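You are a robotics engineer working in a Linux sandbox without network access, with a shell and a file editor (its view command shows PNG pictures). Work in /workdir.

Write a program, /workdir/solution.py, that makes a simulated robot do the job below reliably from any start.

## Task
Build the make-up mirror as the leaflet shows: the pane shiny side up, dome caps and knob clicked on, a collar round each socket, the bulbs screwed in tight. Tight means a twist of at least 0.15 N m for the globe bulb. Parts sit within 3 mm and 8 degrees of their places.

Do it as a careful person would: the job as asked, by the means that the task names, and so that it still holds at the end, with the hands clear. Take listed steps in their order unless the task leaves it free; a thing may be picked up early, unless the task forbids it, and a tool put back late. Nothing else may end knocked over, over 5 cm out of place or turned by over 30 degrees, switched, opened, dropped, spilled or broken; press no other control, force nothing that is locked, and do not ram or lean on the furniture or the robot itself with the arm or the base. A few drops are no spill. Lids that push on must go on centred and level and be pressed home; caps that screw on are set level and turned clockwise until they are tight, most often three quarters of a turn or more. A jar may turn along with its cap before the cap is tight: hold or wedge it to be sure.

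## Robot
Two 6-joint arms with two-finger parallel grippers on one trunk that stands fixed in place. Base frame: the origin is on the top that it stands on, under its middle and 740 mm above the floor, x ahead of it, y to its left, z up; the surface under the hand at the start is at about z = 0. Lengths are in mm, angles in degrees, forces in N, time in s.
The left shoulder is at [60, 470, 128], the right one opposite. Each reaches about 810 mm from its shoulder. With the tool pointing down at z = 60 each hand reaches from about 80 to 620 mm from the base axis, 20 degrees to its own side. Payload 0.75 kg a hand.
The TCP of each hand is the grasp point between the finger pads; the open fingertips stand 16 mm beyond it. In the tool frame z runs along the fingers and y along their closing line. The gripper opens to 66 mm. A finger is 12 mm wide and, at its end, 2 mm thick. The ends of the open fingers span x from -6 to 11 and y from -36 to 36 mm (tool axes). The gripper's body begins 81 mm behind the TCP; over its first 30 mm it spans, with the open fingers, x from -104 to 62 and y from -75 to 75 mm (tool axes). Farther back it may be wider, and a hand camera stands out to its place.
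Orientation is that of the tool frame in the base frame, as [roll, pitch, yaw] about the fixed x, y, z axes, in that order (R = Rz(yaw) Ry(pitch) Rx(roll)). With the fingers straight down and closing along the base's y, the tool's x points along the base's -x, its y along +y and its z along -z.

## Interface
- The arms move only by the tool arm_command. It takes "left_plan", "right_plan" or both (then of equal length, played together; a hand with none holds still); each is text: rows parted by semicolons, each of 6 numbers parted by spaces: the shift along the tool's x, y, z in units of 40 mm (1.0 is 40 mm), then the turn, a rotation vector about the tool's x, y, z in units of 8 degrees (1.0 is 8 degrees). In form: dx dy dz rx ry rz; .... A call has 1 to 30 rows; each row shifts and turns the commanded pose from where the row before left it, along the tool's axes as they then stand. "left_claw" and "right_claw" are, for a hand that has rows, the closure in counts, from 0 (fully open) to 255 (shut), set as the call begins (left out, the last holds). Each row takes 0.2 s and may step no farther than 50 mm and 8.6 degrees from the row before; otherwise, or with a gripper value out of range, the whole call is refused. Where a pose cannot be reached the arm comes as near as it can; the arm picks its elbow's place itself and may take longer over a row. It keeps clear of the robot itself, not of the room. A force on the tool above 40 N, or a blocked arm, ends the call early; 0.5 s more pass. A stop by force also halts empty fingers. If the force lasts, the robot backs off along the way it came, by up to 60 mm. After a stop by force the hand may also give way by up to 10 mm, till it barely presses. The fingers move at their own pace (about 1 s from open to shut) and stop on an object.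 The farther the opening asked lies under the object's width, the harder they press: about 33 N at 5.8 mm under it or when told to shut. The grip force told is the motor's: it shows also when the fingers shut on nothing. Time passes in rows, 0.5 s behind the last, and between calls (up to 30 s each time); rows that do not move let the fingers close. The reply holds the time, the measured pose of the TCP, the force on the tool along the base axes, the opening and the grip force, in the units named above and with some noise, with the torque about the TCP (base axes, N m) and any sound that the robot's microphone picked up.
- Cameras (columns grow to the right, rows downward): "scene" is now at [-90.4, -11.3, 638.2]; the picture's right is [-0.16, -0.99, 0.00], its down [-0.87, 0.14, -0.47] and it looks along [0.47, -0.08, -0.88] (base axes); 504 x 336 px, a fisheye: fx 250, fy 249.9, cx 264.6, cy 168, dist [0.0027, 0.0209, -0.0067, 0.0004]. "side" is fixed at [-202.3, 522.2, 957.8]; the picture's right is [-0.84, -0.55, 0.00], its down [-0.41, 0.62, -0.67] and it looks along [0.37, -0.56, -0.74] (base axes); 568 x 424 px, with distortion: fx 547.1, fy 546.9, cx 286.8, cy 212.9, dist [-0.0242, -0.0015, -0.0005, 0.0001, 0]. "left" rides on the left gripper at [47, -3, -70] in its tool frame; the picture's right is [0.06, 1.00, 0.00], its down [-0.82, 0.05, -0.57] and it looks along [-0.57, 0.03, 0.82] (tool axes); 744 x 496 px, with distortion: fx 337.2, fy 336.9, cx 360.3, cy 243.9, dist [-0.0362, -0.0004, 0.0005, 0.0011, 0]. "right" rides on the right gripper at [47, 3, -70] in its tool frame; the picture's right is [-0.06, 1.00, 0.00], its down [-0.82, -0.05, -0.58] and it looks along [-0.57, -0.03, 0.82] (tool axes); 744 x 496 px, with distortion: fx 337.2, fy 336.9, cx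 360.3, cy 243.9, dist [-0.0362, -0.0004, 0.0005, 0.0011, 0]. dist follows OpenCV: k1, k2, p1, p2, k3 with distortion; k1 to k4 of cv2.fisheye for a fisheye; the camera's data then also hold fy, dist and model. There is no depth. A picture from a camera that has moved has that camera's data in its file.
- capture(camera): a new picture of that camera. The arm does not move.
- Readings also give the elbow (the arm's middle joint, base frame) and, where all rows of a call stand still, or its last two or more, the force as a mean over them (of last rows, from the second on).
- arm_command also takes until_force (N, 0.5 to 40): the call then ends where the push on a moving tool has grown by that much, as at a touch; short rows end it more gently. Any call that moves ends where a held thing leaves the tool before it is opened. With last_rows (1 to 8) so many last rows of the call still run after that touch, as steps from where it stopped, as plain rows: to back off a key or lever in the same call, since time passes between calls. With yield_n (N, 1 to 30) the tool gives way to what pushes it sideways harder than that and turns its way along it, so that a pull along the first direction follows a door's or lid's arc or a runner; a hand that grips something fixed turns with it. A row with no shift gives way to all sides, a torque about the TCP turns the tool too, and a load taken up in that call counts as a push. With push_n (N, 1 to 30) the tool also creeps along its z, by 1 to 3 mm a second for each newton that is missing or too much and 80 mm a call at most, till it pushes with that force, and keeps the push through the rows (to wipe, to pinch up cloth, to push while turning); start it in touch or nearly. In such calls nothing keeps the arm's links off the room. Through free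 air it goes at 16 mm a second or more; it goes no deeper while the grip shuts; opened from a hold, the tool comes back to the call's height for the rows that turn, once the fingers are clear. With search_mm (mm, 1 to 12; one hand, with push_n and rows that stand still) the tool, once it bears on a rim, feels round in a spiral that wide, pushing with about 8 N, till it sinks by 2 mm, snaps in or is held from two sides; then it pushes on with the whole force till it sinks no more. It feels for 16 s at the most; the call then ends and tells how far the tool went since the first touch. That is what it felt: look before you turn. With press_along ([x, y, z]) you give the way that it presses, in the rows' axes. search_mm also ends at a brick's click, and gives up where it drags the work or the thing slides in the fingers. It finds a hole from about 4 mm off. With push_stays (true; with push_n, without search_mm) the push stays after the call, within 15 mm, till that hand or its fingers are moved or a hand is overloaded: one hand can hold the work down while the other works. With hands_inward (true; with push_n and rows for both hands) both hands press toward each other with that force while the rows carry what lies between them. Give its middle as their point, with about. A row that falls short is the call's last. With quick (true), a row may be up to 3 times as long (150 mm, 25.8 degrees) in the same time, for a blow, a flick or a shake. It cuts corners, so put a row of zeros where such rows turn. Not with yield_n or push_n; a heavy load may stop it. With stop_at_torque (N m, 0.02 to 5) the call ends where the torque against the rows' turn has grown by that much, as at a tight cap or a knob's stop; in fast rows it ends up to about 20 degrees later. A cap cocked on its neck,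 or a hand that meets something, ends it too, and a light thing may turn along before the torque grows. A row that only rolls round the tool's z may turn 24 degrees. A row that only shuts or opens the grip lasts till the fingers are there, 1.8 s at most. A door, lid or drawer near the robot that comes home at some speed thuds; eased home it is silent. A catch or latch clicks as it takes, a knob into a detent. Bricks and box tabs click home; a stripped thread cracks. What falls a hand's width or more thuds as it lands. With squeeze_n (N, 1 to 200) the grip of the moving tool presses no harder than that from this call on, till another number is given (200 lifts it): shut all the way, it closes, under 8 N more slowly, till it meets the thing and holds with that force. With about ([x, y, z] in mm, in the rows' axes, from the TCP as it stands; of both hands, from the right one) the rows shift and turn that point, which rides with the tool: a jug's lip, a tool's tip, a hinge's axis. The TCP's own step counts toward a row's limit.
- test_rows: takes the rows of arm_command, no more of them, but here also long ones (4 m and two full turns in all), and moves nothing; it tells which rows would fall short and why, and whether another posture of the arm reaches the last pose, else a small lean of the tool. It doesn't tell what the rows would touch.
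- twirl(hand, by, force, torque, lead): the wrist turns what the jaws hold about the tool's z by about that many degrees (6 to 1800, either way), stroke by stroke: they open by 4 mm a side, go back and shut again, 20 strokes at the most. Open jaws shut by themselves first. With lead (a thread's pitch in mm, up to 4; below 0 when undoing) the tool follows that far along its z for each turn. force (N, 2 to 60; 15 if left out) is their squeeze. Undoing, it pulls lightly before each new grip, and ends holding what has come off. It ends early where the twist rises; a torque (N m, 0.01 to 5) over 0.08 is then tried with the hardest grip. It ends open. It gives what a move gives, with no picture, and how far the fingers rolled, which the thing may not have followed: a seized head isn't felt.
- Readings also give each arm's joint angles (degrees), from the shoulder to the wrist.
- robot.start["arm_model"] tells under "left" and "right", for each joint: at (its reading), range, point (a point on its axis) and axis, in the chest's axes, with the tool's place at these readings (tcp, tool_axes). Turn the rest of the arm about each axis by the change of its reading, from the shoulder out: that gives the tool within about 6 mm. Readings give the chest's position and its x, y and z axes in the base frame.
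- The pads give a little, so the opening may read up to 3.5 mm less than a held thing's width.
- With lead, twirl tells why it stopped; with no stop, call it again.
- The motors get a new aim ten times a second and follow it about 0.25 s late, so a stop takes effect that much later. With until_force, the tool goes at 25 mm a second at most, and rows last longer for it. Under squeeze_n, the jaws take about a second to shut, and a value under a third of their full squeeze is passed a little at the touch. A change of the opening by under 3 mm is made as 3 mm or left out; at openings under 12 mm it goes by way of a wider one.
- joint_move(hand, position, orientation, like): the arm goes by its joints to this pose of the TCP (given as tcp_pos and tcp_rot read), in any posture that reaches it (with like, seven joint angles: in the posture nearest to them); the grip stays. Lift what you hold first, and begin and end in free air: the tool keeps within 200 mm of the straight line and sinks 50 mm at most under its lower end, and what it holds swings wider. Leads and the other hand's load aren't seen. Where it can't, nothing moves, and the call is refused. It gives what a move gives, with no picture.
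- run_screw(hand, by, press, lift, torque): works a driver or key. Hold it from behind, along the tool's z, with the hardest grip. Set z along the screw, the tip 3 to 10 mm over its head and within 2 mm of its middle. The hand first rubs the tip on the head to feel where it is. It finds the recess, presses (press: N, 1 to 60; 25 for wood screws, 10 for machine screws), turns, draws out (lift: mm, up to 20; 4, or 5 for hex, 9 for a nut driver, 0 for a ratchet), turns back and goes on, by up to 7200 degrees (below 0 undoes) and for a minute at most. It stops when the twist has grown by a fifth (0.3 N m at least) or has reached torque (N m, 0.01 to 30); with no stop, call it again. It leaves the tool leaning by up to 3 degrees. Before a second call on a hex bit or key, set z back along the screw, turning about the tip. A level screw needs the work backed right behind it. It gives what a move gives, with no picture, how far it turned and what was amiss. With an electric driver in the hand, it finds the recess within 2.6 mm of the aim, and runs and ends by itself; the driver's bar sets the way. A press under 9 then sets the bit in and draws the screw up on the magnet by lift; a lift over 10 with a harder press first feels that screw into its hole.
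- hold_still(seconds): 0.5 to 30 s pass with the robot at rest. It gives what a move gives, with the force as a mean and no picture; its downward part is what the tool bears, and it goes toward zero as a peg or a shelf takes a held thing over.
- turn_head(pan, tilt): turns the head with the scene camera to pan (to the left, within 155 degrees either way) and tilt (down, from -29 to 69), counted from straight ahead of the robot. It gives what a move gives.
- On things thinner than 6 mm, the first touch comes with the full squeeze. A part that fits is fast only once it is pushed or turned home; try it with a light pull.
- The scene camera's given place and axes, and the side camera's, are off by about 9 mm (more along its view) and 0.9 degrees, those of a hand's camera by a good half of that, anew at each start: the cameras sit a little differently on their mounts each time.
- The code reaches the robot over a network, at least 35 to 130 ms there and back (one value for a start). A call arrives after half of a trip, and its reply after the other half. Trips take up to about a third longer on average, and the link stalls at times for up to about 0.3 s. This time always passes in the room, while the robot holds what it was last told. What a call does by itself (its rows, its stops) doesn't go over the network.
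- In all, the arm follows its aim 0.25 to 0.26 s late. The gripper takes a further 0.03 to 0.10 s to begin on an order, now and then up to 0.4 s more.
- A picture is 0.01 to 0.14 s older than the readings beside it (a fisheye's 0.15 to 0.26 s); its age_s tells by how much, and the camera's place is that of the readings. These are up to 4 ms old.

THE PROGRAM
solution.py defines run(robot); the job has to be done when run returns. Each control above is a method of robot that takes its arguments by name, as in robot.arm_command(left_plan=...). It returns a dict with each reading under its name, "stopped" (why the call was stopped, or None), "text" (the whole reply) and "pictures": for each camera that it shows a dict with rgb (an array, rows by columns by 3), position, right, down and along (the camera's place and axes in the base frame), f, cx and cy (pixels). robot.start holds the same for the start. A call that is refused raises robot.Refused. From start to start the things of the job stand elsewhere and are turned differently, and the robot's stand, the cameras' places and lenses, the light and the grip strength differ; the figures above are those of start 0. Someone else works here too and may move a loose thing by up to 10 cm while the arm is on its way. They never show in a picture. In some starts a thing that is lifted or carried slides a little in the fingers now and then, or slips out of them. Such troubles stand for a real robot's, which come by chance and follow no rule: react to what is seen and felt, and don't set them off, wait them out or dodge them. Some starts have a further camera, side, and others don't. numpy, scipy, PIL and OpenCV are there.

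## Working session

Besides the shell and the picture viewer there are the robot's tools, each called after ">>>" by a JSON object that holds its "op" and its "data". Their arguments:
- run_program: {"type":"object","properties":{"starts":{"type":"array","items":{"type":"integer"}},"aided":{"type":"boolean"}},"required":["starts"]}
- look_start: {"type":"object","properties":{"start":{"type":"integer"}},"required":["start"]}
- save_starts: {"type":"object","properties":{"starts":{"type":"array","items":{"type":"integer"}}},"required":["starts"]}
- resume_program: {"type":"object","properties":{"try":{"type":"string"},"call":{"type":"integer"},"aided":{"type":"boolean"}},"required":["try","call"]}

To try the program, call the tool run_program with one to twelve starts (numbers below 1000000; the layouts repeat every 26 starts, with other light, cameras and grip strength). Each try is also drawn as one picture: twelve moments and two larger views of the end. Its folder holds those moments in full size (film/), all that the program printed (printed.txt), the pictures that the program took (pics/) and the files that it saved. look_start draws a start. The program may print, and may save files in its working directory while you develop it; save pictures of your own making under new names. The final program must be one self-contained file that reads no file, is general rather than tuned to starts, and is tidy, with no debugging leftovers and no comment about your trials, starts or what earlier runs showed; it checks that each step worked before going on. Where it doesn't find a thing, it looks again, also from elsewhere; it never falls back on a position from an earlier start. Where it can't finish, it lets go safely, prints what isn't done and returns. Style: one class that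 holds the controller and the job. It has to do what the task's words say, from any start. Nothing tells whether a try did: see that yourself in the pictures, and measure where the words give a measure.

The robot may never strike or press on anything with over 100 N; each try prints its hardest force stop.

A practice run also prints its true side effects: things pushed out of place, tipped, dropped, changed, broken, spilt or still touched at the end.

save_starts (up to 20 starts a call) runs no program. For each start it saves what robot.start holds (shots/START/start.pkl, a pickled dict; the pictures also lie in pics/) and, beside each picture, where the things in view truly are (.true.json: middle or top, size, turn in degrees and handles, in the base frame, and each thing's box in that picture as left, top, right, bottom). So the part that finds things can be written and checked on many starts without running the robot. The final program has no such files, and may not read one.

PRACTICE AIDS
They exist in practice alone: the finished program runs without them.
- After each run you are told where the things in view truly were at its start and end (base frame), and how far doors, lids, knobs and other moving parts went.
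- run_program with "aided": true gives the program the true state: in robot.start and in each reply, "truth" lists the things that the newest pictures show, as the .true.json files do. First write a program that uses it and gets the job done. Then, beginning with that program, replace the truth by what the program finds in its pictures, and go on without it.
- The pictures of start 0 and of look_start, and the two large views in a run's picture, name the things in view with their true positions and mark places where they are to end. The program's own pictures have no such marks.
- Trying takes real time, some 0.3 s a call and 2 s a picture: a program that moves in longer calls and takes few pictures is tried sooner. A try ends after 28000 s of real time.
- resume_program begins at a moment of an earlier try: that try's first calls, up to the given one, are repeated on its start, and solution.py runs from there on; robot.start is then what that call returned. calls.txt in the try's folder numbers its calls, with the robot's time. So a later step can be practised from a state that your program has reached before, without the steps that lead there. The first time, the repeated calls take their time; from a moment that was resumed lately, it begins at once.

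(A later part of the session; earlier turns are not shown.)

```bash
cd /workdir; cat src/e_parts.py
```

```text
    # ---- Choosing grasps ----

    def best(self, arm, tools, blocks, width, back=(0, 0, 0), up=0, near=None):
        """Costs of tool poses that are reached from a pose `back` along the tool and `up`."""
        q, before = self.joints(arm, tools), self.joints(arm, lifted(tools @ shift(*back), up))
        leeway = self.leeway(arm, q)
        q[~(np.minimum(leeway, self.leeway(arm, before)) > 1).all(1) | (abs(q - before).max(1) > 50)] = np.nan
        cost = self.crowding(arm, q, blocks, width)
        before[~np.isfinite(cost)] = np.nan
        cost += self.crowding(arm, before, blocks, width) / 2 + self.unease(tools)
        strain = np.maximum(8 - leeway, 0) @ (1, 1, 1, 1, 2, 1) / 4 + np.maximum(55 - q[:, 2], 0) / 9 + abs(q[:, 3]) / 60
        return np.nan_to_num(cost + strain, nan=np.inf, posinf=np.inf) + self.effort(arm.q if near is None else near, q) / 4

    @staticmethod
    def grasp_poses(part, width, cramped):
        """Tool poses that hold a part between the fingertips, and the tilt of each; more of them where it is cramped."""
        kind, upright = part.kind, part.pose[2, 2]
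        headings, tilts = bearing(part.pose[:3, 2]) + np.arange(0, 360, 5 if cramped else 10), np.arange(-56, 57, 8)
        if kind is BULB:
            return tool_poses(part.pose[:3, 3], (3.8, 0, 7), headings, tilts, (0, -15, 15, -30, 30) if cramped else (0,))
        if abs(upright) < 0.85:
            return tool_poses(carry(part.pose, (0, 0, 9.5)), (3.8, 0, 11.7), headings[0] + np.array([0, 180]), tilts)
        foot = carry(part.pose, (0, 0, kind.height * (upright < 0)))
        tools, tilts = tool_poses(foot, (3.8, 0, 11.7), headings, tilts, (0, -10, 10) if cramped else (0,))
        tools[:, 2, 3] += foot[2] + (3 if kind is COLLAR or cramped else 4.5) - fingers_lowest(tools, width)
        return tools, tilts

    def grasps(self, arm, part, to_fit, cramped=False):
        """The best grasp at each tilt, as records of cost, tool pose, opening and the part's pose in the tool."""
        width = min(2 * part.kind.radius + (9 if cramped else 20), OPEN_WIDTH)
        tools, tilts = self.grasp_poses(part, width, cramped)
        blocks, extra = self.obstacles(skip=part), abs(tilts) / (12 if part.kind is COLLAR else 25)
        if part.kind is BULB:
            blocks += part_blocks(BULB, part.pose)[1:]
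            base = -(inv(tools) @ part.pose)[:, :3, 2]
            slant, askew = np.degrees(np.arctan2(base[:, 0], base[:, 2])), abs(base[:, 1])
            extra = np.where(askew < (0.55 if cramped else 0.35), extra, np.inf)
            if to_fit or lean_of(part.pose) < 30:
                extra = np.where((slant > 26) & (slant < 60) & (askew < 0.35), abs(slant - 38) / 8 + 8 * askew, np.inf)
        cost = np.full(len(tools), np.inf)
        tried = np.isfinite(extra)
        if tried.any():
            cost[tried] = extra[tried] + self.best(arm, tools[tried], blocks, width, (0, 0, -HOVER))
            cost[np.isnan(self.joints(arm, lifted(tools, 25))).any(1)] = np.inf
        picks = [np.where(tilts == tilt, cost, np.inf).argmin() for tilt in set(tilts[np.isfinite(cost)])]
        return sorted((Record(arm=arm, part=part, cost=cost[i], tool=tools[i], width=width, grip=inv(tools[i]) @ part.pose)
                       for i in picks), key=lambda grasp: grasp.cost)

    def open_seats(self, kind):
        return [seat for seat in range(len(kind.seats))
                if not any(part.kind is kind and part.seat == seat for part in self.fitted)]

    def insertion(self, arm, part, grip, near=None):
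        """The best open seat and the tool pose with the part in it; None if the arm reaches none with this grip."""
        if grip[2, 2] > -0.45:
            return None
        kind, blocks, places = part.kind, self.obstacles(skip=part), []
        strays = [obstacle for other in self.loose if other is not part for obstacle in part_blocks(other.kind, other.pose)]
        for seat in self.open_seats(kind):
            point = self.on_frame(kind.seats[seat], kind.seated + THREAD_LENGTH * (kind is BULB))
            if not strays or distance_to(strays, point[None])[0] > kind.radius + 1:
                tools = placements(grip, point, 0)
                cost = self.best(arm, tools, blocks, 2 * kind.radius + 10, up=kind.entry - kind.seated + 20, near=near)
                places.append(Record(cost=cost.min(), tool=tools[cost.argmin()], seat=seat))
        return cheapest(places)

    def direct_plan(self, arm, part, limit=np.inf):
        """The best grasp from which the same arm can fit the part; None if there is none under the limit."""
        best = None
        for grasp in self.grasps(arm, part, True)[:8]:
            if grasp.cost < limit:
                place = self.insertion(arm, part, grasp.grip, self.joints(arm, grasp.tool))
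                if place and grasp.cost + place.cost < limit:
                    limit = grasp.cost + place.cost
                    best = Record(cost=limit, grasp=grasp, lay=None)
        return best

    def resting_places(self, arm, part):
        """Free places on the table where this arm may lay a part, for itself or for the other arm to fit it from there.

        Bulbs are laid down lying and other parts upright, or on their side if they are upside down.
        """
        kind, blocks, places = part.kind, self.obstacles(skip=part), []
        lean = LYING_LEAN if kind is BULB else 90 * (part.pose[2, 2] < -0.5)
        spots = np.array([(x, y, 8) for x in range(90, 600, 20) for y in range(-600, 601, 20)], float)
        room = distance_to(blocks, spots) - kind.radius
        usual = tool_poses(np.zeros(3), (3.8, 0, 7 if kind is BULB else 18), [0], (32, 44, 56) if kind is BULB else (0, 20, 40))[0]
        for taker in self.arms:
            reach = np.array([norm(spots[:, :2] - each.base[:2, 3], axis=1) for each in (arm, taker)])
            awkward = np.maximum(reach - 480, 0).sum(0) / 80 + np.maximum(300 - reach, 0).sum(0) / 40 + 30 / np.maximum(room, 1)
            awkward += norm(spots - self.frame[:3, 3], axis=1) / 1000
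            awkward[room < 16] = np.inf
            for _ in range(7 if any(self.insertion(taker, part, inv(tool)) for tool in usual) else 0):
                if np.isfinite(awkward.min()):
                    spot = spots[awkward.argmin()]
                    awkward[norm(spots - spot, axis=1) < 55] = np.inf
                    outward = bearing(spot - taker.base[:3, 3])
                    for turn in range(90, 271, 20) if lean else (0,):
                        M = pose(spin(2, outward + turn) @ spin(1, lean), (spot[0], spot[1], kind.radius if lean else 0))
                        if kind is not BULB or distance_to(blocks, carry(M, [(0, 0, -32), (0, 0, -55)])).min() > 24:
                            places.append(Record(arm=taker, kind=kind, pose=M, onward=None))
        return places

    def onward_cost(self, place):
        """What it takes to fit a part from a resting place, at once or after laying it down once more."""
        plan = self.direct_plan(place.arm, place)
        if plan:
            return plan.cost
        return DEAD_END - 2 * min(len(self.grasps(place.arm, place, False)), 10)

    def laying(self, arm, part, grip, places, near=None):
        """The best tool pose in which to lay a held part down at one of these places, with what fitting costs from there."""
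        blocks, lays = self.obstacles(skip=part), []
        for place in places:
            lean = lean_of(place.pose)
            tools = placements(grip, place.pose[:3, 3], lean)
            if lean:
                turn = bearing(place.pose[:3, 2]) - bearing(tools[0, :3, :3] @ grip[:3, 2])
                tools = placements(grip, place.pose[:3, 3], lean, [turn])
            width = 2 * part.kind.radius + 10
            drop = max(1.5 - fingers_lowest(tools[0], width), 0)
            cost = self.best(arm, lifted(tools, drop), blocks, width, up=40, near=near) + drop ** 2 / 8
            lays.append(Record(cost=cost.min(), tool=lifted(tools[cost.argmin()], drop), place=place, drop=drop))
        lays = sorted((lay for lay in lays if np.isfinite(lay.cost)), key=lambda lay: lay.cost)
        known, self.loose = self.loose, [other for other in self.loose if other is not part]
        for lay in lays:
            if lay.place.onward is None:
                lay.place.onward = self.onward_cost(lay.place)
            lay.cost += lay.place.onward
        self.loose = known
        return cheapest(lays)

    def relay_plan(self, parts, cramped):
        """The best way to move a part to where an arm can take it and fit it."""
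        plans, places = [], {}
        for part in parts:
            for arm in self.arms:
                for grasp in self.grasps(arm, part, False, cramped)[:6 if part.pose[2, 2] > 0.85 else 15]:
                    if grasp.cost + RELAY_COST < min((plan.cost for plan in plans), default=np.inf):
                        key = arm.name, part.pose[2, 2] < -0.5
                        places[key] = places.get(key) or self.resting_places(arm, part)
                        lay = self.laying(arm, part, grasp.grip, places[key], self.joints(arm, grasp.tool))
                        if lay:
                            plans.append(Record(cost=grasp.cost + lay.cost + RELAY_COST, grasp=grasp, lay=lay))
        return cheapest(plans)

    def plan(self, kind):
        """Which part of a kind to take next and how, and where to lay it down if it has to change hands or grips.

        Parts on or beside the frame come first, since what is fitted later would be in the way of taking them.
        """
        parts = [part for part in self.loose if part.kind is kind]
        if not parts:
            raise RuntimeError("a %s is not to be found" % kind.name)
        away = distance_to([block(self.frame, FRAME_HALF, 200)], np.array([part.pose[:3, 3] for part in parts]))
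        for reach in 0, 90 if kind is BULB else 0, np.inf:
            group, best = [part for part, distance in zip(parts, away) if distance < reach], None
            for part, arm in itertools.product(group, self.arms):
                best = self.direct_plan(arm, part, best.cost if best else np.inf) or best
            if best is None or best.cost > RELAY_COST + 6:
                best = cheapest([plan for plan in (best, self.relay_plan(group, False)) if plan])
            best = best or self.relay_plan(group, True)
            if best and (best.cost < 16 or reach == np.inf):
                return best
        raise RuntimeError("no way is found to take a %s and fit it" % kind.name)

    # ---- Handling the small parts ----

    def track(self, view, kind, starts, spread, pivot=None):
        """The best fit of a part from several starts, trying no more once one fits well."""
        tries = []
        for start in starts:
            tries.append(self.fit_part(view, kind, start, spread, pivot))
            if tries[-1].share > 0.8:
                break
        return best_fit(tries)

    def find_again(self, view, part):
        """The record of a loose part, renewed from a close view."""
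        kind, part.doubt = part.kind, np.inf
        self.observe(view)
        for new in self.loose:
            if new.kind is kind and new.doubt < 500 and norm((new.pose - part.pose)[:3, 3]) < 25:
                return new
        if any(other is part for other in self.loose):
            seen = self.fit_bulb(view, part.pose[:3, 3]) if kind is BULB else self.fit_part(view, kind, part.pose, (4, 4, 2, 5, 5, 0))
            if seen.share > 0.6 and seen.whole > 0.4:
                part.pose, part.doubt = seen.pose, 500
                return part
        self.forget(part)
        raise RuntimeError("the %s is no longer where it was" % kind.name)

    def pick(self, grasp):
        """Look at the part from close by, take it and lift it; false if it lies otherwise than the plan had it."""
        arm, tool, kind = grasp.arm, grasp.tool, grasp.part.kind
        width, planned = grasp.width, grasp.part.pose
        self.park(self.other(arm))
        self.travel(arm, self.joints(arm, tool @ shift(0, 0, -HOVER)), width)
        part = self.find_again(self.look(arm), grasp.part)
        tool = pose(at=(part.pose - planned)[:3, 3]) @ tool
        crowding = self.crowding(arm, self.joints(arm, tool[None]), self.obstacles(skip=part), width, margin=0)[0]
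        if crowding == np.inf or part.pose[:3, 2] @ planned[:3, 2] < np.cos(np.radians(9)):
            return False
        point = carry(inv(tool), part.pose[:3, 3])
        self.settle(arm, tool @ shift(0, 0, -20), point, 2.5, 4)
        self.settle(arm, tool, point, 1.3)
        grip = inv(self.tool(arm)) @ part.pose
        self.set_fingers(arm, 0, squeeze_n=FULL_SQUEEZE)
        self.forget(part)
        if not self.holds(arm, kind):
            closed_to = arm.width
            self.set_fingers(arm, width)
            raise RuntimeError("the fingers closed to %.0f mm, not on the %s" % (closed_to, kind.name))
        if kind is not BULB:
            grip[:3, :3] = turn_onto(grip[:3, 2], unit(grip[:3, 2] * (1, 0, 1))) @ grip[:3, :3]
        grip[1, 3] -= carry(grip, (0, 0, 0 if kind is BULB else 8))[1]
        arm.held = Record(kind=kind, grip=grip, tries=0)
        self.rise(arm, 55)
        return True

    @staticmethod
    def holds(arm, kind):
        return abs(arm.width - (2 * kind.radius if kind else PANE_THICKNESS) + 1.5) < (4.5 if kind else 2.5)

    def measure_grip(self, arm, view):
        """Find how the held part lies in the fingers now; gives the pieces of its body."""
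        kind = arm.held.kind
        if not self.holds(arm, kind):
            raise RuntimeError("the %s has slipped out" % kind.name)
        start = view.tool @ arm.held.grip
        pivot = pose(view.tool[:3, :3], carry(start, (0, 0, 0 if kind is BULB else 8)))
        slides = [(0, 0, 0), (0, 0, 4), (4, 0, 0), (-4, 0, 0), (0, 12, 0), (0, -12, 0), (0, 0, -4), (0, 0, 8)]
        slides += [(0, turn, 0) for turn in (25, -25, 40, -40, 60, -60)]
        starts = [pivot @ pose(spin(1, turn), (x, 0, z)) @ inv(pivot) @ start for x, turn, z in slides]
        seen = self.track(view, kind, starts, (3, 0.7, 3, 6, 10, 6) if kind is BULB else (2, 0.5, 2, 1, 4, 0), pivot)
        if seen.share < 0.5:
            raise RuntimeError("the %s is not seen well in the fingers" % kind.name)
        arm.held.grip = inv(view.tool) @ seen.pose
        return self.bodies(view, kind, seen.pose)

    def aim(self, arm, place):
        """Measure both the frame and the grip over a seat, and give the tool pose with the part at the seat's entry."""
        kind, view = arm.held.kind, self.look(arm)
        frame = self.measure_frame(view, self.measure_grip(arm, view))
        R = turn_onto(place.tool[:3, :3] @ arm.held.grip[:3, 2], frame[:3, 2]) @ place.tool[:3, :3]
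        return pose(R, carry(frame, np.r_[kind.seats[place.seat], kind.entry]) - R @ arm.held.grip[:3, 3])

    def let_go(self, arm):
        self.set_fingers(arm, 2 * arm.held.kind.radius + 12)
        arm.held = None
        self.rise(arm, HOVER)

    def click(self, arm):
        """Press down until a snap is heard, and take the load off again."""
        for force in 18, 28:
            if not self.snapped:
                self.press(arm, force, 10)
        self.press(arm, 1, 8)

    def hover(self, arm, tool):
        """Joint angles with the held part over its seat, drawn back so that it hides as little of the seat as may be."""
        kind, grip = arm.held.kind, arm.held.grip
        above = lifted(tool, kind.entry + 20 - (tool @ grip)[2, 3])
        back = -unit(above[:3, 0] * (1, 1, 0)) * kind.radius * (kind is not BULB)
        q = self.joints(arm, pose(at=np.outer((1, 0.5, 0), back)) @ above)
        free = np.isfinite(self.crowding(arm, q, self.obstacles(), arm.width))
        return q[free.argmax() if free.any() else -1]

    def insert(self, arm, place):
        """Feel the held part into its seat and let go of it; caps and the knob are pressed until they click."""
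        kind = arm.held.kind
        bottom = kind.seated + THREAD_LENGTH * (kind is BULB)
        self.travel(arm, self.hover(arm, place.tool))
        entry = self.aim(arm, place)
        if norm(untwist(inv(entry) @ self.tool(arm))[3:]) > 4:
            self.travel(arm, self.hover(arm, entry))
            entry = self.aim(arm, place)

        def height():
            return kind.entry + (self.load_pose(arm) - entry @ arm.held.grip)[2, 3]

        self.glide(arm, lifted(entry, 9))
        self.snapped = False
        self.settle(arm, lifted(entry, 1.8), arm.held.grip[:3, 3], 0.5, 1)
        self.glide(arm, lifted(entry, -2), pace=0.05)
        self.press(arm, 3, 8)
        if height() > kind.entry - 2.5:
            self.press(arm, 4, 5, search_mm=4)
        if bottom + 3 < height() < kind.entry - 2.5:
            self.press(arm, 4, 12)
        if height() > kind.engaged and not self.snapped:
            raise RuntimeError("the %s does not enter its seat" % kind.name)
        clicks = kind is CAP or kind is KNOB
        if clicks:
            self.click(arm)
        part = Record(kind=kind, seat=place.seat, height=bottom, done=clicks and self.snapped, tries=0)
        self.fitted.append(part)
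        self.let_go(arm)
        if kind is not BULB and not part.done:
            self.inspect(arm, self.look(arm), part)

    def inspect(self, arm, view, part):
        """See how a part lies that was left at its seat. It is done, or gets pressed home, or counts as loose again."""
        kind = part.kind
        frame = self.measure_frame(view, self.bodies(view, kind, self.seat_pose(part)))
        home = frame @ shift(*kind.seats[part.seat], kind.seated)
        seen = best_fit([fit(view, lambda v, M: body_traces(v, M, kind), lifted(home, up), (0.5, 0.5, 2, 1, 1, 0), (6, 4, 3, 2))
                         for up in (0, 3, 6)])
        off = carry(inv(home), seen.pose[:3, 3]) if seen.share > 0.6 and seen.count > 15 else np.full(3, np.inf)
        part.tries += 1
        if norm(off[:2]) < 2.5 and lean_of(seen.pose) < 6:
            if off[2] < 2.5 if kind is COLLAR else off[2] < 0.8 and part.tries > 1:
                part.done = True
                return
            if kind is not COLLAR and off[2] < kind.engaged - kind.seated + 1 and part.tries < 3:
                return self.push_home(arm, part, carry(home, (0, 0, off[2] + kind.height)))
        leans = [pose(spin(2, yaw) @ spin(1, lean)) for lean in (15, 30) for yaw in range(0, 360, 45)]
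        starts = [lifted(home, up) @ shift(0, 0, 8) @ M @ shift(0, 0, -8) for M in [np.eye(4)] + leans
                  for up in np.linspace(0, kind.entry - kind.seated, 3)]
        seen = self.track(view, kind, starts, (3, 3, 3, 6, 6, 0))
        if seen.share > 0.65 and seen.whole > 0.4:
            self.loose.append(Record(kind=kind, pose=seen.pose, doubt=500))
        elif part.tries < 4 and overlap(view, home, kind, (view.masks[kind.colour] - 0.3) * (view.hidden == 0)) >= 0:
            raise RuntimeError("it is not clear whether the %s is home" % kind.name)
        self.unfit(part)
        raise RuntimeError("the %s is not home in its seat" % kind.name)

    def unfit(self, part):
        self.fitted = [other for other in self.fitted if other is not part]

    def push_home(self, arm, part, top):
        """Press on the top of a cap or the knob with the shut fingertips."""
        tip = FINGER_CORNERS.mean(0)
        tools, tilts = tool_poses(top + (0, 0, 3), tip, range(0, 360, 15), range(-24, 37, 6))
        cost = self.best(arm, tools, self.obstacles(skip=part), 0, up=20) + abs(tilts) / 6
        if cost.min() == np.inf:
            raise RuntimeError("the %s cannot be pressed from above" % part.kind.name)
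        tool = tools[cost.argmin()]
        lowest = min(FINGER_CORNERS * (1, 0, 1), key=lambda corner: tool[2, :3] @ corner)
        tool = tool @ pose(at=tip - lowest)
        self.travel(arm, self.joints(arm, lifted(tool, 20)), 0)
        self.settle(arm, tool, lowest, 0.7, 1.5)
        self.snapped = False
        self.press(arm, 3, 4)
        self.click(arm)
        part.done = self.snapped
        self.rise(arm, 30)

    def lay_down(self, arm, lay):
        """Set the held part down on the table, once the place is seen to be free."""
        kind, target = arm.held.kind, lay.place.pose
        self.travel(arm, self.joints(arm, lifted(lay.tool, 40)))
        view = self.look(arm)
        self.observe(self.hiding(view, self.measure_grip(arm, view), 6))
        if distance_to(self.obstacles(), target[None, :3, 3])[0] < kind.radius + 6:
            raise RuntimeError("the place for the %s is taken" % kind.name)
        point = arm.held.grip[:3, 3]
        R = turn_onto(lay.tool[:3, :3] @ arm.held.grip[:3, 2], target[:3, 2]) @ lay.tool[:3, :3]
        tool = pose(R, target[:3, 3] - R @ point)
        self.settle(arm, lifted(tool, lay.drop + 4), point, 3, 1.5)
        self.press(arm, 1.5, 4)
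        part = Record(kind=kind, pose=pose(target[:3, :3], np.r_[self.load_pose(arm)[:2, 3], target[2, 3]]), doubt=500)
        self.loose.append(part)
        self.let_go(arm)
        self.find_again(self.look(arm), part)
```

```bash
cd /workdir; cat src/f_bulbs.py src/g_pane.py src/z_job.py; cat dev/tail.py exp/full.py
```

```text
    # ---- Screwing the bulbs in ----

    def upright(self, arm, point):
        """Joint angles with the fingers round a globe at this point, leaning as little as the reach allows."""
        tools, leans = tool_poses(point, GLOBE_GRIP, range(0, 360, 15), np.arange(-20, 21))
        q = self.joints(arm, tools)
        leeway = self.leeway(arm, q)[:, :5].min(1)
        q[~(leeway > 1)] = np.nan
        return q[np.where(leeway > 1, abs(leans) - leeway / 100, np.inf).argmin()]

    def screwing_stance(self, part):
        """The arm that can turn a bulb best, and the least and most roll of its wrist for a stroke.

        A leaning hand makes short strokes, over which the slope of its closing line hardly changes.
        """
        rolls, stances = np.arange(-160, 161, 10), []
        for arm in self.arms:
            q = np.c_[np.tile(self.upright(arm, self.seat_pose(part)[:3, 3])[:5], (len(rolls), 1)), rolls]
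            free, tools = np.isfinite(self.crowding(arm, q, self.obstacles(skip=part), 58)), self.tool(arm, q)
            slope = np.degrees(tools[:, 2, 1])
            for i, j in itertools.combinations(range(len(rolls)), 2):
                if j - i > 4 and free[i:j + 1].all() and np.ptp(slope[i:j + 1]) < 4.5:
                    cost = 180 - lean_of(tools[0]) + 100 / (j - i) + max(55 - q[0, 2], 0) / 9 + self.effort(arm.q, q).min() / 4
                    stances.append(Record(cost=cost, arm=arm, least=rolls[i], most=rolls[j]))
        if not stances:
            raise RuntimeError("no hand has room to turn the bulb")
        return cheapest(stances)

    def measure_globe(self, arm, part):
        """Where the globe of a bulb in a socket is; its height is recorded."""
        view = self.look(arm)
        frame = self.measure_frame(view)
        start = frame @ shift(*SOCKETS[part.seat], part.height)
        seen = best_fit([fit(view, body_traces, lifted(start, up), (2, 2, 4, 0, 0, 0), (10, 6, 3, 2, 2)) for up in (0, -4, -8, 4)])
        if seen.share < 0.5 or norm((seen.pose - start)[:2, 3]) > 12:
            if sample(view.masks["white"], project(view, ring(12, start[:3, 3]))[None]).mean() < 0.5:
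                self.unfit(part)
            raise RuntimeError("the bulb is not seen to stand in its socket")
        part.height = carry(inv(frame), seen.pose[:3, 3])[2]
        return seen.pose[:3, 3]

    def roll(self, arm, to, step, lead=0, **options):
        turn = to - arm.q[5]
        count = int(abs(turn) / step) + 1
        return self.command(arm, np.tile((0, 0, lead * turn / 360 / 40 / count, 0, 0, turn / 8 / count), (count, 1)), **options)

    def tighten(self, arm):
        """Turn on in small steps; true once the bulb resists with the twist that makes it tight."""
        for _ in range(15):
            if arm.q[5] > arm.range[1, 5] - 3:
                break
            reply = self.command(arm, np.array([(0, 0, 0, 0, 0, 1.5 / 8)] + [np.zeros(6)] * 2))
            if -self.tool(arm)[:3, 2] @ reply[arm.name + "_ft_torque"] > TIGHT:
                return True
        return False

    def grip_globe(self, arm, squeeze):
        self.set_fingers(arm, 0, squeeze_n=squeeze)
        self.set_fingers(arm, 0)
        return self.holds(arm, BULB)

    def screw_in(self, part):
        """Take a bulb that stands in its socket from above, and turn it stroke by stroke until it is tight.

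        One that has jammed before it was home is turned back first.
        """
        stance = self.screwing_stance(part)
        arm, first = stance.arm, stance.most if part.tries else stance.least

        def around(globe):
            return np.r_[self.upright(arm, globe)[:5], first]

        self.park(self.other(arm))
        self.travel(arm, around(self.seat_pose(part)[:3, 3] + (0, 0, HOVER)), OPEN_WIDTH)
        self.settle(arm, self.tool(arm, around(self.measure_globe(arm, part) + (0, 0, 12))), GLOBE_GRIP, 2.5, 4)
        self.settle(arm, self.tool(arm, around(self.measure_globe(arm, part))), GLOBE_GRIP, 0.6, 1.5)
        if part.tries and self.grip_globe(arm, 25):
            self.roll(arm, stance.least, 12, THREAD_PITCH)
        tight, squeeze = False, 12
        for _ in range(int(1500 / (stance.most - stance.least)) + 2):
            if not self.grip_globe(arm, squeeze):
                break
            if self.roll(arm, stance.most, 12, THREAD_PITCH, stop_at_torque=0.15)["stopped"]:
                tight, squeeze = self.tighten(arm), squeeze + 8
            self.set_fingers(arm, 56)
            if tight:
                break
            self.roll(arm, stance.least, 23)
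        self.rise(arm, 30, OPEN_WIDTH)
        self.measure_globe(arm, part)
        self.rise(arm, 25)
        part.done, part.tries = tight and part.height < BULB.seated + 2.5, part.tries + tight
        if not part.done:
            raise RuntimeError("the bulb is not yet screwed home")

    # ---- The pane ----

    def find_pane(self):
        """Look at the pane from above and fit its outline."""
        expected = self.pane if self.pane is not None else self.rest
        if expected is None:
            self.find_large_things()
            raise RuntimeError("the pane is not to be seen")
        arm = self.nearest_arm(expected[:3, 3])
        self.park(self.other(arm))
        view = self.look_at(arm, expected[:3, 3], 340)
        self.observe(view)
        around = self.hiding(view, map(block_points, self.frame_blocks()[:1]), 1)
        rough = search_from_above(around, 1 - 2 * view.masks["green"], REST_TOP + PANE_THICKNESS, PANE_HALF,
                                  bearing(expected[:3, 0]) + np.arange(-45, 45, 5))[0]
        starts = [M @ pose(spin(2, turn)) for M in (expected, lifted(rough, REST_TOP)) for turn in (0, 90)]
        seen = max((fit(view, pane_traces, start, (20, 20, 1, 0, 0, 5), (24, 16, 10, 6, 4, 2, 2)) for start in starts),
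                   key=lambda result: result.count)
        if seen.share < 0.6 or seen.whole < 0.4:
            raise RuntimeError("the pane is not where it was")
        self.pane = self.rest = seen.pose

    def taking_poses(self, hold):
        """Before the pane, with a finger under its edge, and with the fingers about to close on the tilted pane."""
        edge = self.pane @ hold.edge
        before, under = (pane_hold(edge @ shift(x, 0, -5), hold.slew, hold.flip, 24, OPEN_WIDTH) for x in (-45, 0))
        return np.array([before, under, pane_hold(hinged(edge, hold.half + 42, 16), hold.slew, hold.flip)])

    def over_pins(self, hold, height):
        """The pane's pose, tilted, with its far holes this high over the standoffs."""
        seat = self.frame @ pose(spin(2, hold.turn), np.r_[PANE_SEAT, STANDOFF_TOP + height])
        return hinged(seat @ hold.edge, hold.span, hold.tilt) @ inv(hold.edge)

    def leaving_poses(self, hold):
        """Openings and tool poses that let the pane's near edge slide down the lower finger."""
        edge = self.frame @ pose(spin(2, hold.turn), np.r_[PANE_SEAT, STANDOFF_TOP]) @ hold.edge
        height = min(hold.span * np.sin(np.radians(hold.tilt)), 29)
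        return [(width, pane_hold(edge @ shift(x, 0, z), hold.slew, hold.flip, tilt, width, depth))
                for width, x, z, tilt, depth in ((22, 2, height, 30, 28), (42, 1, 16, 42, 24), (42, -26, 16, 42, 24))]

    def carrying_way(self, arm, grip, start, end):
        """Joint angles that take the pane up, across and down, clear of things; None if there is no such way."""
        blocks, inward = self.obstacles(skip="pane"), unit((arm.base - end)[:3, 3] * (1, 1, 0))
        for up, back in itertools.product((35, 20, 60), (0, 30, 60)):
            top = max(start[2, 3], end[2, 3]) + up
            above = [lifted(M, top - M[2, 3]) for M in (start, end)]
            corners = [start, above[0]] + [pose(at=back * inward) @ M for M in above if back] + [above[1], end]
            way = np.vstack([self.line(arm, a, b) for a, b in zip(corners, corners[1:])])
            if abs(np.diff(way, axis=0)).max() < 20:
                if self.gaps(arm, way[4:], blocks, PANE_THICKNESS, Record(kind=None, grip=grip)).min() > 3:
                    return way
        return None

    def pane_holds(self, arm, slews, places):
        """Ways to hold the pane by an edge, to lift it off its rest and to lower it on the pins, with their costs."""
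        blocks, holds = self.obstacles(skip="pane"), []
        for side, along, slew, flip in itertools.product(range(4), places, slews, (-1, 1)):
            half = PANE_HALF[side % 2]
            hold = Record(arm=arm, edge=pose(spin(2, 90 * side)) @ shift(-half, along, 0), half=half, span=2 * half - 19,
                          slew=slew, flip=flip, tries=0)
            hold.grip = inv(pane_hold(hold.edge, slew, flip))
            off_balance = abs(hold.grip[0, 3] - 4)
            taking = self.taking_poses(hold)
            if off_balance > 45 or np.isnan(self.joints(arm, taking)).any():
                continue
            cost = self.best(arm, taking, blocks, OPEN_WIDTH, up=30).mean() + off_balance / 12 + abs(slew) / 30
            for turn, tilt in itertools.product((0, 180), (10, 13, 16)) if np.isfinite(cost) else []:
                way = Record(**vars(hold), turn=turn, tilt=tilt)
                tool = self.over_pins(way, 7) @ inv(way.grip)
                way.cost = cost + tilt / 3 + self.best(arm, tool[None], blocks, PANE_THICKNESS, up=30)[0]
                for width, tool in self.leaving_poses(way) if np.isfinite(way.cost) else []:
                    way.cost += self.best(arm, tool[None], blocks, width, up=15)[0] / 3
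                holds += [way] * int(np.isfinite(way.cost))
        return holds

    def pane_plan(self):
        for slews, places in (range(-45, 46, 15), (0, -20, 20, -38, 38)), (range(-50, 51, 5), range(-48, 49, 8)):
            holds = [hold for arm in self.arms for hold in self.pane_holds(arm, slews, places)]
            for hold in sorted(holds, key=lambda hold: hold.cost):
                ends = self.taking_poses(hold)[-1], self.over_pins(hold, 30) @ inv(hold.grip)
                if self.carrying_way(hold.arm, hold.grip, *ends) is not None:
                    return hold
        raise RuntimeError("no way is found to take the pane to the frame")

    def take_pane(self, hold):
        arm = hold.arm
        self.park(self.other(arm))
        self.travel(arm, self.joints(arm, lifted(self.taking_poses(hold)[0], 30)), OPEN_WIDTH)
        seen = fit(self.look(arm), pane_traces, self.pane, (3, 3, 2, 0.2, 0.2, 0.7), (14, 8, 4, 2, 2))
        if seen.share < 0.5:
            raise RuntimeError("the pane is not where it was")
        self.pane = flat(seen.pose, seen.pose[2, 3])
        before, under, closing = self.taking_poses(hold)
        self.settle(arm, before, (0, 0, 0), 3, 1.5)
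        self.glide(arm, under, pace=0.25)
        self.settle(arm, closing, (0, 0, 0), 2)
        self.set_fingers(arm, 0, squeeze_n=FULL_SQUEEZE)
        if not self.holds(arm, None):
            self.set_fingers(arm, OPEN_WIDTH)
            self.glide(arm, under)
            self.glide(arm, before)
            raise RuntimeError("the fingers did not close on the pane")
        arm.held, self.pane = Record(kind=None, grip=hold.grip, hold=hold), None

    def measure_pane(self, arm, view):
        """Find the held pane against the frame in the other hand's view; gives its pose."""
        if not self.holds(arm, None):
            raise RuntimeError("the pane has slipped out")
        tool, start = self.tool(arm), self.load_pose(arm)
        view = self.hiding(view, [ball(radius, carry(tool, point)) for *point, radius in gripper_balls(arm.width)], 8)
        seen = fit(view, pane_traces, start, (8, 8, 4, 0.03, 0.03, 3), (20, 14, 8, 5, 3, 2, 2), start)
        if seen.share < 0.45 or seen.whole < 0.3:
            raise RuntimeError("the pane is not seen well in the fingers")
        outline = carry(seen.pose, np.c_[np.sign(HOLES) * PANE_HALF, np.zeros(4)])
        frame = self.measure_frame(view, [outline])
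        arm.held.grip = inv(tool) @ self.frame @ inv(frame) @ seen.pose
        return self.load_pose(arm)

    def set_pane(self, arm):
        """Thread the far holes on their pins while the other hand's camera watches, then let the near edge down."""
        hold, watcher = arm.held.hold, self.other(arm)
        way = self.carrying_way(arm, arm.held.grip, self.tool(arm), self.over_pins(hold, 30) @ inv(arm.held.grip))
        if way is None:
            raise RuntimeError("the pane cannot be carried to the frame")
        self.drive(arm, way, pace=0.4)
        far = HOLES[carry(inv(hold.edge), np.c_[HOLES, np.zeros(4)])[:, 0] > hold.half]
        far = np.c_[far, np.zeros(2)]
        pins = PIN_TOP - STANDOFF_TOP
        self.pane = self.load_pose(arm)
        try:
            view = self.look_at(watcher, carry(self.over_pins(hold, pins), far.mean(0) * 0.5), 300)
        finally:
            self.pane = None
        for height in pins + 10, pins + 3, pins + 3, pins + 3, pins + 3:
            off = carry(self.measure_pane(arm, view), far) - carry(self.over_pins(hold, pins + 3), far)
            if norm(off[:, :2], axis=1).max() < 0.9 and abs(off[:, 2]).max() < 2:
                break
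            self.settle(arm, self.over_pins(hold, height) @ inv(arm.held.grip), carry(arm.held.grip, far.mean(0)), 0.5, 1)
            view = self.look(watcher)
        for _ in range(2):
            self.glide(arm, self.over_pins(hold, pins - 8) @ inv(arm.held.grip), pace=0.05)
        off = carry(self.measure_pane(arm, self.look(watcher)), far) - carry(self.over_pins(hold, pins), far)
        if norm(off[:, :2], axis=1).max() > 3 or off[:, 2].mean() > -1:
            raise RuntimeError("the pane's holes have missed the pins")
        arm.held, self.pane = None, self.frame @ shift(*PANE_SEAT, STANDOFF_TOP)
        for width, tool in self.leaving_poses(hold):
            self.set_fingers(arm, width)
            self.glide(arm, tool, pace=0.2)
        self.rise(arm, 40)
        self.park(watcher)

    def inspect_pane(self):
        """Look at the pane on the frame; it is fitted if all its holes are down on their studs."""
        arm = self.nearest_arm(self.pane[:3, 3])
        self.park(self.other(arm))
        view = self.look_at(arm, self.on_frame(PANE_SEAT, STANDOFF_TOP), 300, (60, 70, 50, 80, 40))
        seat = self.measure_frame(view) @ shift(*PANE_SEAT, STANDOFF_TOP)
        seen = best_fit([fit(view, pane_traces, lifted(seat, up), (4, 4, 6, 3, 3, 2), (14, 8, 5, 3, 2, 2)) for up in (0, 7, 14)])
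        if seen.share < 0.55:
            raise RuntimeError("the pane is not seen on the frame")
        holes = np.c_[HOLES, np.zeros(4)]
        if norm(carry(seen.pose, holes) - carry(seat, holes), axis=1).max() > 4:
            raise RuntimeError("the pane is not down on its standoffs")
        self.pane_fitted = True

    def fit_pane(self):
        """Take one step toward fitting the pane."""
        if self.holder():
            self.set_pane(self.holder())
        elif self.pane is not None and self.pane[2, 3] > STANDOFF_TOP - 5:
            self.inspect_pane()
        else:
            self.find_pane()
            self.take_pane(self.pane_plan())

    # ---- The job ----

    def prepare(self):
        """Find the large things, calibrate both arms and look the table over."""
        for arm in self.arms:
            self.park(arm)
        if not self.left.calibrated:
            self.find_large_things()
        for arm in self.arms:
            if not arm.calibrated:
                self.calibrate(arm)
                if self.rack is not None and arm is self.nearest_arm(self.rack[:3, 3]):
                    self.glance(arm, self.rack[:3, 3], 330)
                self.survey(arm)
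                self.park(arm)

    def search(self, places, everywhere):
        """Look for missing parts at these places, and then over the whole table, each time from other sides."""
        turn = (90, -90, 0)[self.searches % 3]
        for place in places:
            arm = self.nearest_arm(place)
            if self.missing():
                self.park(self.other(arm))
                self.glance(arm, place, 330, True, turn if everywhere else None)
        for arm in self.arms if everywhere else []:
            if self.missing():
                self.park(self.other(arm))
                self.survey(arm, True, turn)
        self.searches += everywhere

    def frame_places(self):
        return [self.on_frame((x, 0), BOARD_TOP) for x in (-110, 110)]

    def unfinished(self, kind):
        return len(kind.seats) - sum(part.kind is kind and part.done for part in self.fitted)

    def fit_next(self, kind):
        """Take one step toward fitting all parts of a kind."""
        arm, lay = self.holder(), None
        if arm is None:
            for part in self.fitted:
                if not part.done:
                    return self.finish(part)
            if not any(part.kind is kind for part in self.loose) and self.searches < 6:
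                self.search(self.frame_places(), True)
            plan = self.plan(kind)
            arm, lay = plan.grasp.arm, plan.lay
            if not self.pick(plan.grasp):
                return
        arm.held.tries += 1
        place = None if lay or arm.held.tries > 3 else self.insertion(arm, arm.held, arm.held.grip)
        if place:
            self.insert(arm, place)
        else:
            self.lay_down(arm, lay or self.place_to_lay(arm))

    def finish(self, part):
        if part.kind is BULB:
            return self.screw_in(part)
        point = self.seat_pose(part)[:3, 3]
        arm = self.nearest_arm(point)
        self.park(self.other(arm))
        self.inspect(arm, self.look_at(arm, point, 190, (60, 50, 70, 40)), part)

    def place_to_lay(self, arm):
        part = Record(kind=arm.held.kind, pose=self.load_pose(arm))
        lay = self.laying(arm, part, arm.held.grip, self.resting_places(arm, part))
        if lay is None:
            raise RuntimeError("no place is found to lay the %s down" % part.kind.name)
        return lay

    def recover(self):
        """After a trouble: get clear, see what is still held, find the frame if it has moved, and look for what is lost."""
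        arm = self.busy
        place = self.tool(arm)[:3, 3]
        if arm.held and not self.holds(arm, arm.held.kind):
            arm.held = None
        if place[2] < 200:
            self.rise(arm, 40)
        if self.frame_in_doubt:
            self.find_frame_again(self.other(self.holder()) if self.holder() else self.nearest_arm(self.frame[:3, 3]))
        if self.holder() is None and self.right.calibrated:
            self.search([place * (1, 1, 0)] + self.frame_places(), False)

    def attempt(self, step):
        """Run a step. If it goes wrong, say so and keep later plans away from where the hand was."""
        try:
            step()
            return True
        except (RuntimeError, self.robot.Refused) as trouble:
            print(trouble)
            self.shunned.append(self.tool(self.busy))
            return False

    def persist(self, step, done, tries):
        """Repeat a step until it is done; false if that takes too many tries."""
        for _ in range(tries):
            if not done() and not self.attempt(step):
                self.attempt(self.recover)
        return done()

    def build(self):
        going = self.persist(self.prepare, lambda: self.right.calibrated, 4)
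        going = going and self.persist(self.fit_pane, lambda: self.pane_fitted, 8)
        for kind in KINDS:
            going = going and self.persist(lambda: self.fit_next(kind), lambda: not self.unfinished(kind), 4 * len(kind.seats) + 10)
        arm = self.holder()
        if arm and arm.held.kind:
            self.persist(lambda: self.lay_down(arm, self.place_to_lay(arm)), lambda: arm.held is None, 3)
        for arm in self.arms:
            self.attempt(lambda: self.park(arm))
        left = ["the pane"] * (not self.pane_fitted) + ["%d %s" % (self.unfinished(kind), kind.name) for kind in KINDS
                                                        if self.unfinished(kind)]
        print("Not fitted: " + ", ".join(left) if left else "The mirror is built.")


def run(robot):
    MirrorBuilder(robot).build()
import pickle, time as _time, traceback, os
np.set_printoptions(precision=2, suppress=True, linewidth=200)
cv2.setNumThreads(1)
class Rec:
    def __init__(s, robot):
        s.r = robot; s.start = robot.start; s.Refused = robot.Refused; s.n = 0; s.time = robot.start['time']; s.pics = 0
        s.f = open('log.pkl', 'wb'); s.dump(('start', {}, robot.start))
    def dump(s, e):
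        n, k, r = e; r = dict(r)
        if r.get('pictures'): r['pictures'] = {c: dict(p, rgb=cv2.imencode('.png', p['rgb'], [cv2.IMWRITE_PNG_COMPRESSION, 1])[1] if n == 'start' else None) for c, p in r['pictures'].items()}
        pickle.dump((n, k, r), s.f); s.f.flush()
    def __getattr__(s, n):
        f = getattr(s.r, n)
        def g(**k):
            try: r = f(**k)
            except s.Refused as e:
                s.dump((n, k, dict(refused=str(e)))); raise
            s.n += 1; s.time = r.get('time', s.time); s.pics += n == 'capture'; s.last = r; s.dump((n, k, r)); return r
        return g
def state(b):
    d = {k: v for k, v in vars(b).items() if k != 'robot'}
    return d
def checkpoint(b, name, log=None):
    class P(pickle.Pickler):
        def persistent_id(s, o):
            for i, k in enumerate(KINDS):
                if o is k: return i
    P(open(name + '.ck', 'wb')).dump(state(b)); log('checkpoint', name) if log else say(b, 'checkpoint', name)
def restore(b, path):
    class U(pickle.Unpickler):
        def persistent_load(s, i): return KINDS[i]
    vars(b).update(U(open(path, 'rb')).load())
def say(b, *a):
    print('[%d c%d p%d]' % (b.robot.time, b.robot.n, b.robot.pics), *a, flush=True)
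def parts(b):
    return ' '.join('%s(%.0f,%.0f,%.0f%s)' % (p.kind.name[:4], *p.pose[:3, 3], '|%.0f' % lean_of(p.pose) if lean_of(p.pose) > 1 else '') for p in sorted(b.loose, key=lambda p: p.kind.name))
def brief(b, arm, r):
    import re
    t = [l for l in r['text'].split('\n') if not re.match(r'(left|right)[_ ](tcp|force|ft|grip|grasp|joint|elbow|mean)|chest|head|time', l)]
    return 'F %s w %.1f %s' % (np.array(r.get(arm.name + '_mean force', r[arm.name + '_force'])), arm.width, ' '.join(t)[:260])
def where(b, arm, seat):
    return carry(b.tool(arm), arm.held.grip[:3, 3]) - b.on_frame(arm.held.kind.seats[seat])
def resumed(robot, path):
    b = object.__new__(MirrorBuilder); restore(b, '/workdir/runs/' + path + '.ck'); b.robot = Rec(robot)
    b.left, b.right = b.arms
    b.read(robot.start if 'left_tcp_pos' in robot.start else robot.hold_still(seconds=0.5)); return b
class Abort(Exception): pass
MAX_TROUBLES = [14, 2600]
def traced(b):
    """Write a trace of the steps into trace.txt; print only troubles."""
    global print
    import builtins
    T = open('trace.txt', 'w'); B = MirrorBuilder
    def log(*a): builtins.print('[%d c%d]' % (b.robot.time, b.robot.n), *a, file=T, flush=True)
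    told = {}
    def print(*a, **k):
        log('!!', *a); key = str(a[0])[:40]; told[key] = told.get(key, 0) + 1
        if told[key] <= 2: builtins.print('[c%d]' % b.robot.n, *[str(x)[:90] for x in a], flush=True)
        if sum(told.values()) > MAX_TROUBLES[0] or b.robot.time > MAX_TROUBLES[1]: checkpoint(b, 'abort', log); raise Abort()
    def wrap(name, text):
        f = getattr(B, name)
        def g(s, *a, **k):
            r = f(s, *a, **k)
            try: log(name, text(r, *a, **k))
            except Exception as e: log(name, 'log error', repr(e))
            return r
        setattr(B, name, g)
    def rel(arm):
        p = b.load_pose(arm)[:3, 3]
        if arm.held.kind is None: return p
        d = [p - b.on_frame(x) for x in arm.held.kind.seats]; return min(d, key=norm)
    tl = lambda T_: 180 - lean_of(T_)
    wrap('plan', lambda r, kind: '%s %s at %s lean %.0f tilt %.0f cost %.1f %s' % (kind.name, r.grasp.arm.name, r.grasp.part.pose[:3, 3].round(), lean_of(r.grasp.part.pose), tl(r.grasp.tool), r.cost, 'relay %s' % r.lay.place.pose[:3, 3] if r.lay else ''))
    wrap('pick', lambda r, g: '%s w %.1f' % (r, g.arm.width))
    wrap('measure_grip', lambda r, arm, v: '%s %s' % (arm.held.grip[:3, 3], arm.held.grip[:3, 2]))
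    wrap('measure_frame', lambda r, *a: '%s %.2f' % (r[:3, 3], bearing(r[:3, 0])))
    wrap('track', lambda r, v, kind, *a: 'n %d share %.2f z %.1f lean %.1f' % (r.count, r.share, r.pose[2, 3], lean_of(r.pose)))
    wrap('settle', lambda r, arm, goal, point, *a: carry(b.tool(arm), point) - carry(goal, point))
    wrap('press', lambda r, arm, f, n, **k: '%s %s %s %s' % (f, k or '', rel(arm) if arm.held else b.tool(arm)[:3, 3], brief(b, arm, r)))
    wrap('measure_globe', lambda r, arm, part: '%s h %.1f' % (r - b.on_frame(SOCKETS[part.seat]), part.height))
    wrap('roll', lambda r, arm, *a, **k: '%.0f %s tz %.2f' % (arm.q[5], r['stopped'] and r['stopped'][:50], r[arm.name + '_ft_torque'][2]))
    wrap('tighten', lambda r, arm: '%s %.1f %s' % (r, arm.q[5], b.robot.last[arm.name + '_ft_torque']))
    wrap('screwing_stance', lambda r, part: '%s seat %d cost %.1f %d..%d' % (r.arm.name, part.seat, r.cost, r.least, r.most))
    wrap('inspect', lambda r, arm, v, part: '%s %d done %s' % (part.kind.name, part.seat, part.done))
    wrap('insert', lambda r, arm, place: 'DONE seat %d' % place.seat); wrap('screw_in', lambda r, part: 'DONE')
    wrap('find_frame_again', lambda r, arm: '%s %.1f' % (b.frame[:3, 3], bearing(b.frame[:3, 0])))
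    wrap('find_pane', lambda r: '%s %.1f' % (b.pane[:3, 3], bearing(b.pane[:3, 0])))
    wrap('pane_plan', lambda h: 'side %.0f t %.0f slew %d flip %d turn %d tilt %d c %.1f' % (bearing(h.edge[:3, 0]), inv(h.edge)[1, 3], h.slew, h.flip, h.turn, h.tilt, h.cost))
    wrap('take_pane', lambda r, h: 'w %.1f' % h.arm.width)
    wrap('measure_pane', lambda r, arm, v: 'grip change %s far holes %s F %s' % (untwist(inv(arm.held.hold.grip) @ arm.held.grip), np.array([h_ - s_ for h_ in carry(r, np.c_[HOLES, np.zeros(4)]) for s_ in [min((b.on_frame(x) for x in STUDS), key=lambda s_: norm(s_ - h_))] if h_[2] < r[2, 3]]).ravel(), b.robot.last.get(arm.name + '_force')))
    wrap('inspect_pane', lambda r: 'DONE')
    wrap('search', lambda r, *a: parts(b)); wrap('prepare', lambda r: parts(b))
    wrap('calibrate', lambda r, arm: '%s %s %s' % (arm.name, untwist(inv(arm.shoulder) @ arm.base), arm.offset))
    f = B.persist; count = [0]
    def persist(s, *a, **k):
        checkpoint(b, 'step%d' % count[0], log); count[0] += 1
        return f(s, *a, **k)
    B.persist = persist
    return log
def run(robot):
    b = MirrorBuilder(Rec(robot)); traced(b)
    try: b.build()
    except Abort: pass
    except Exception: traceback.print_exc()
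```

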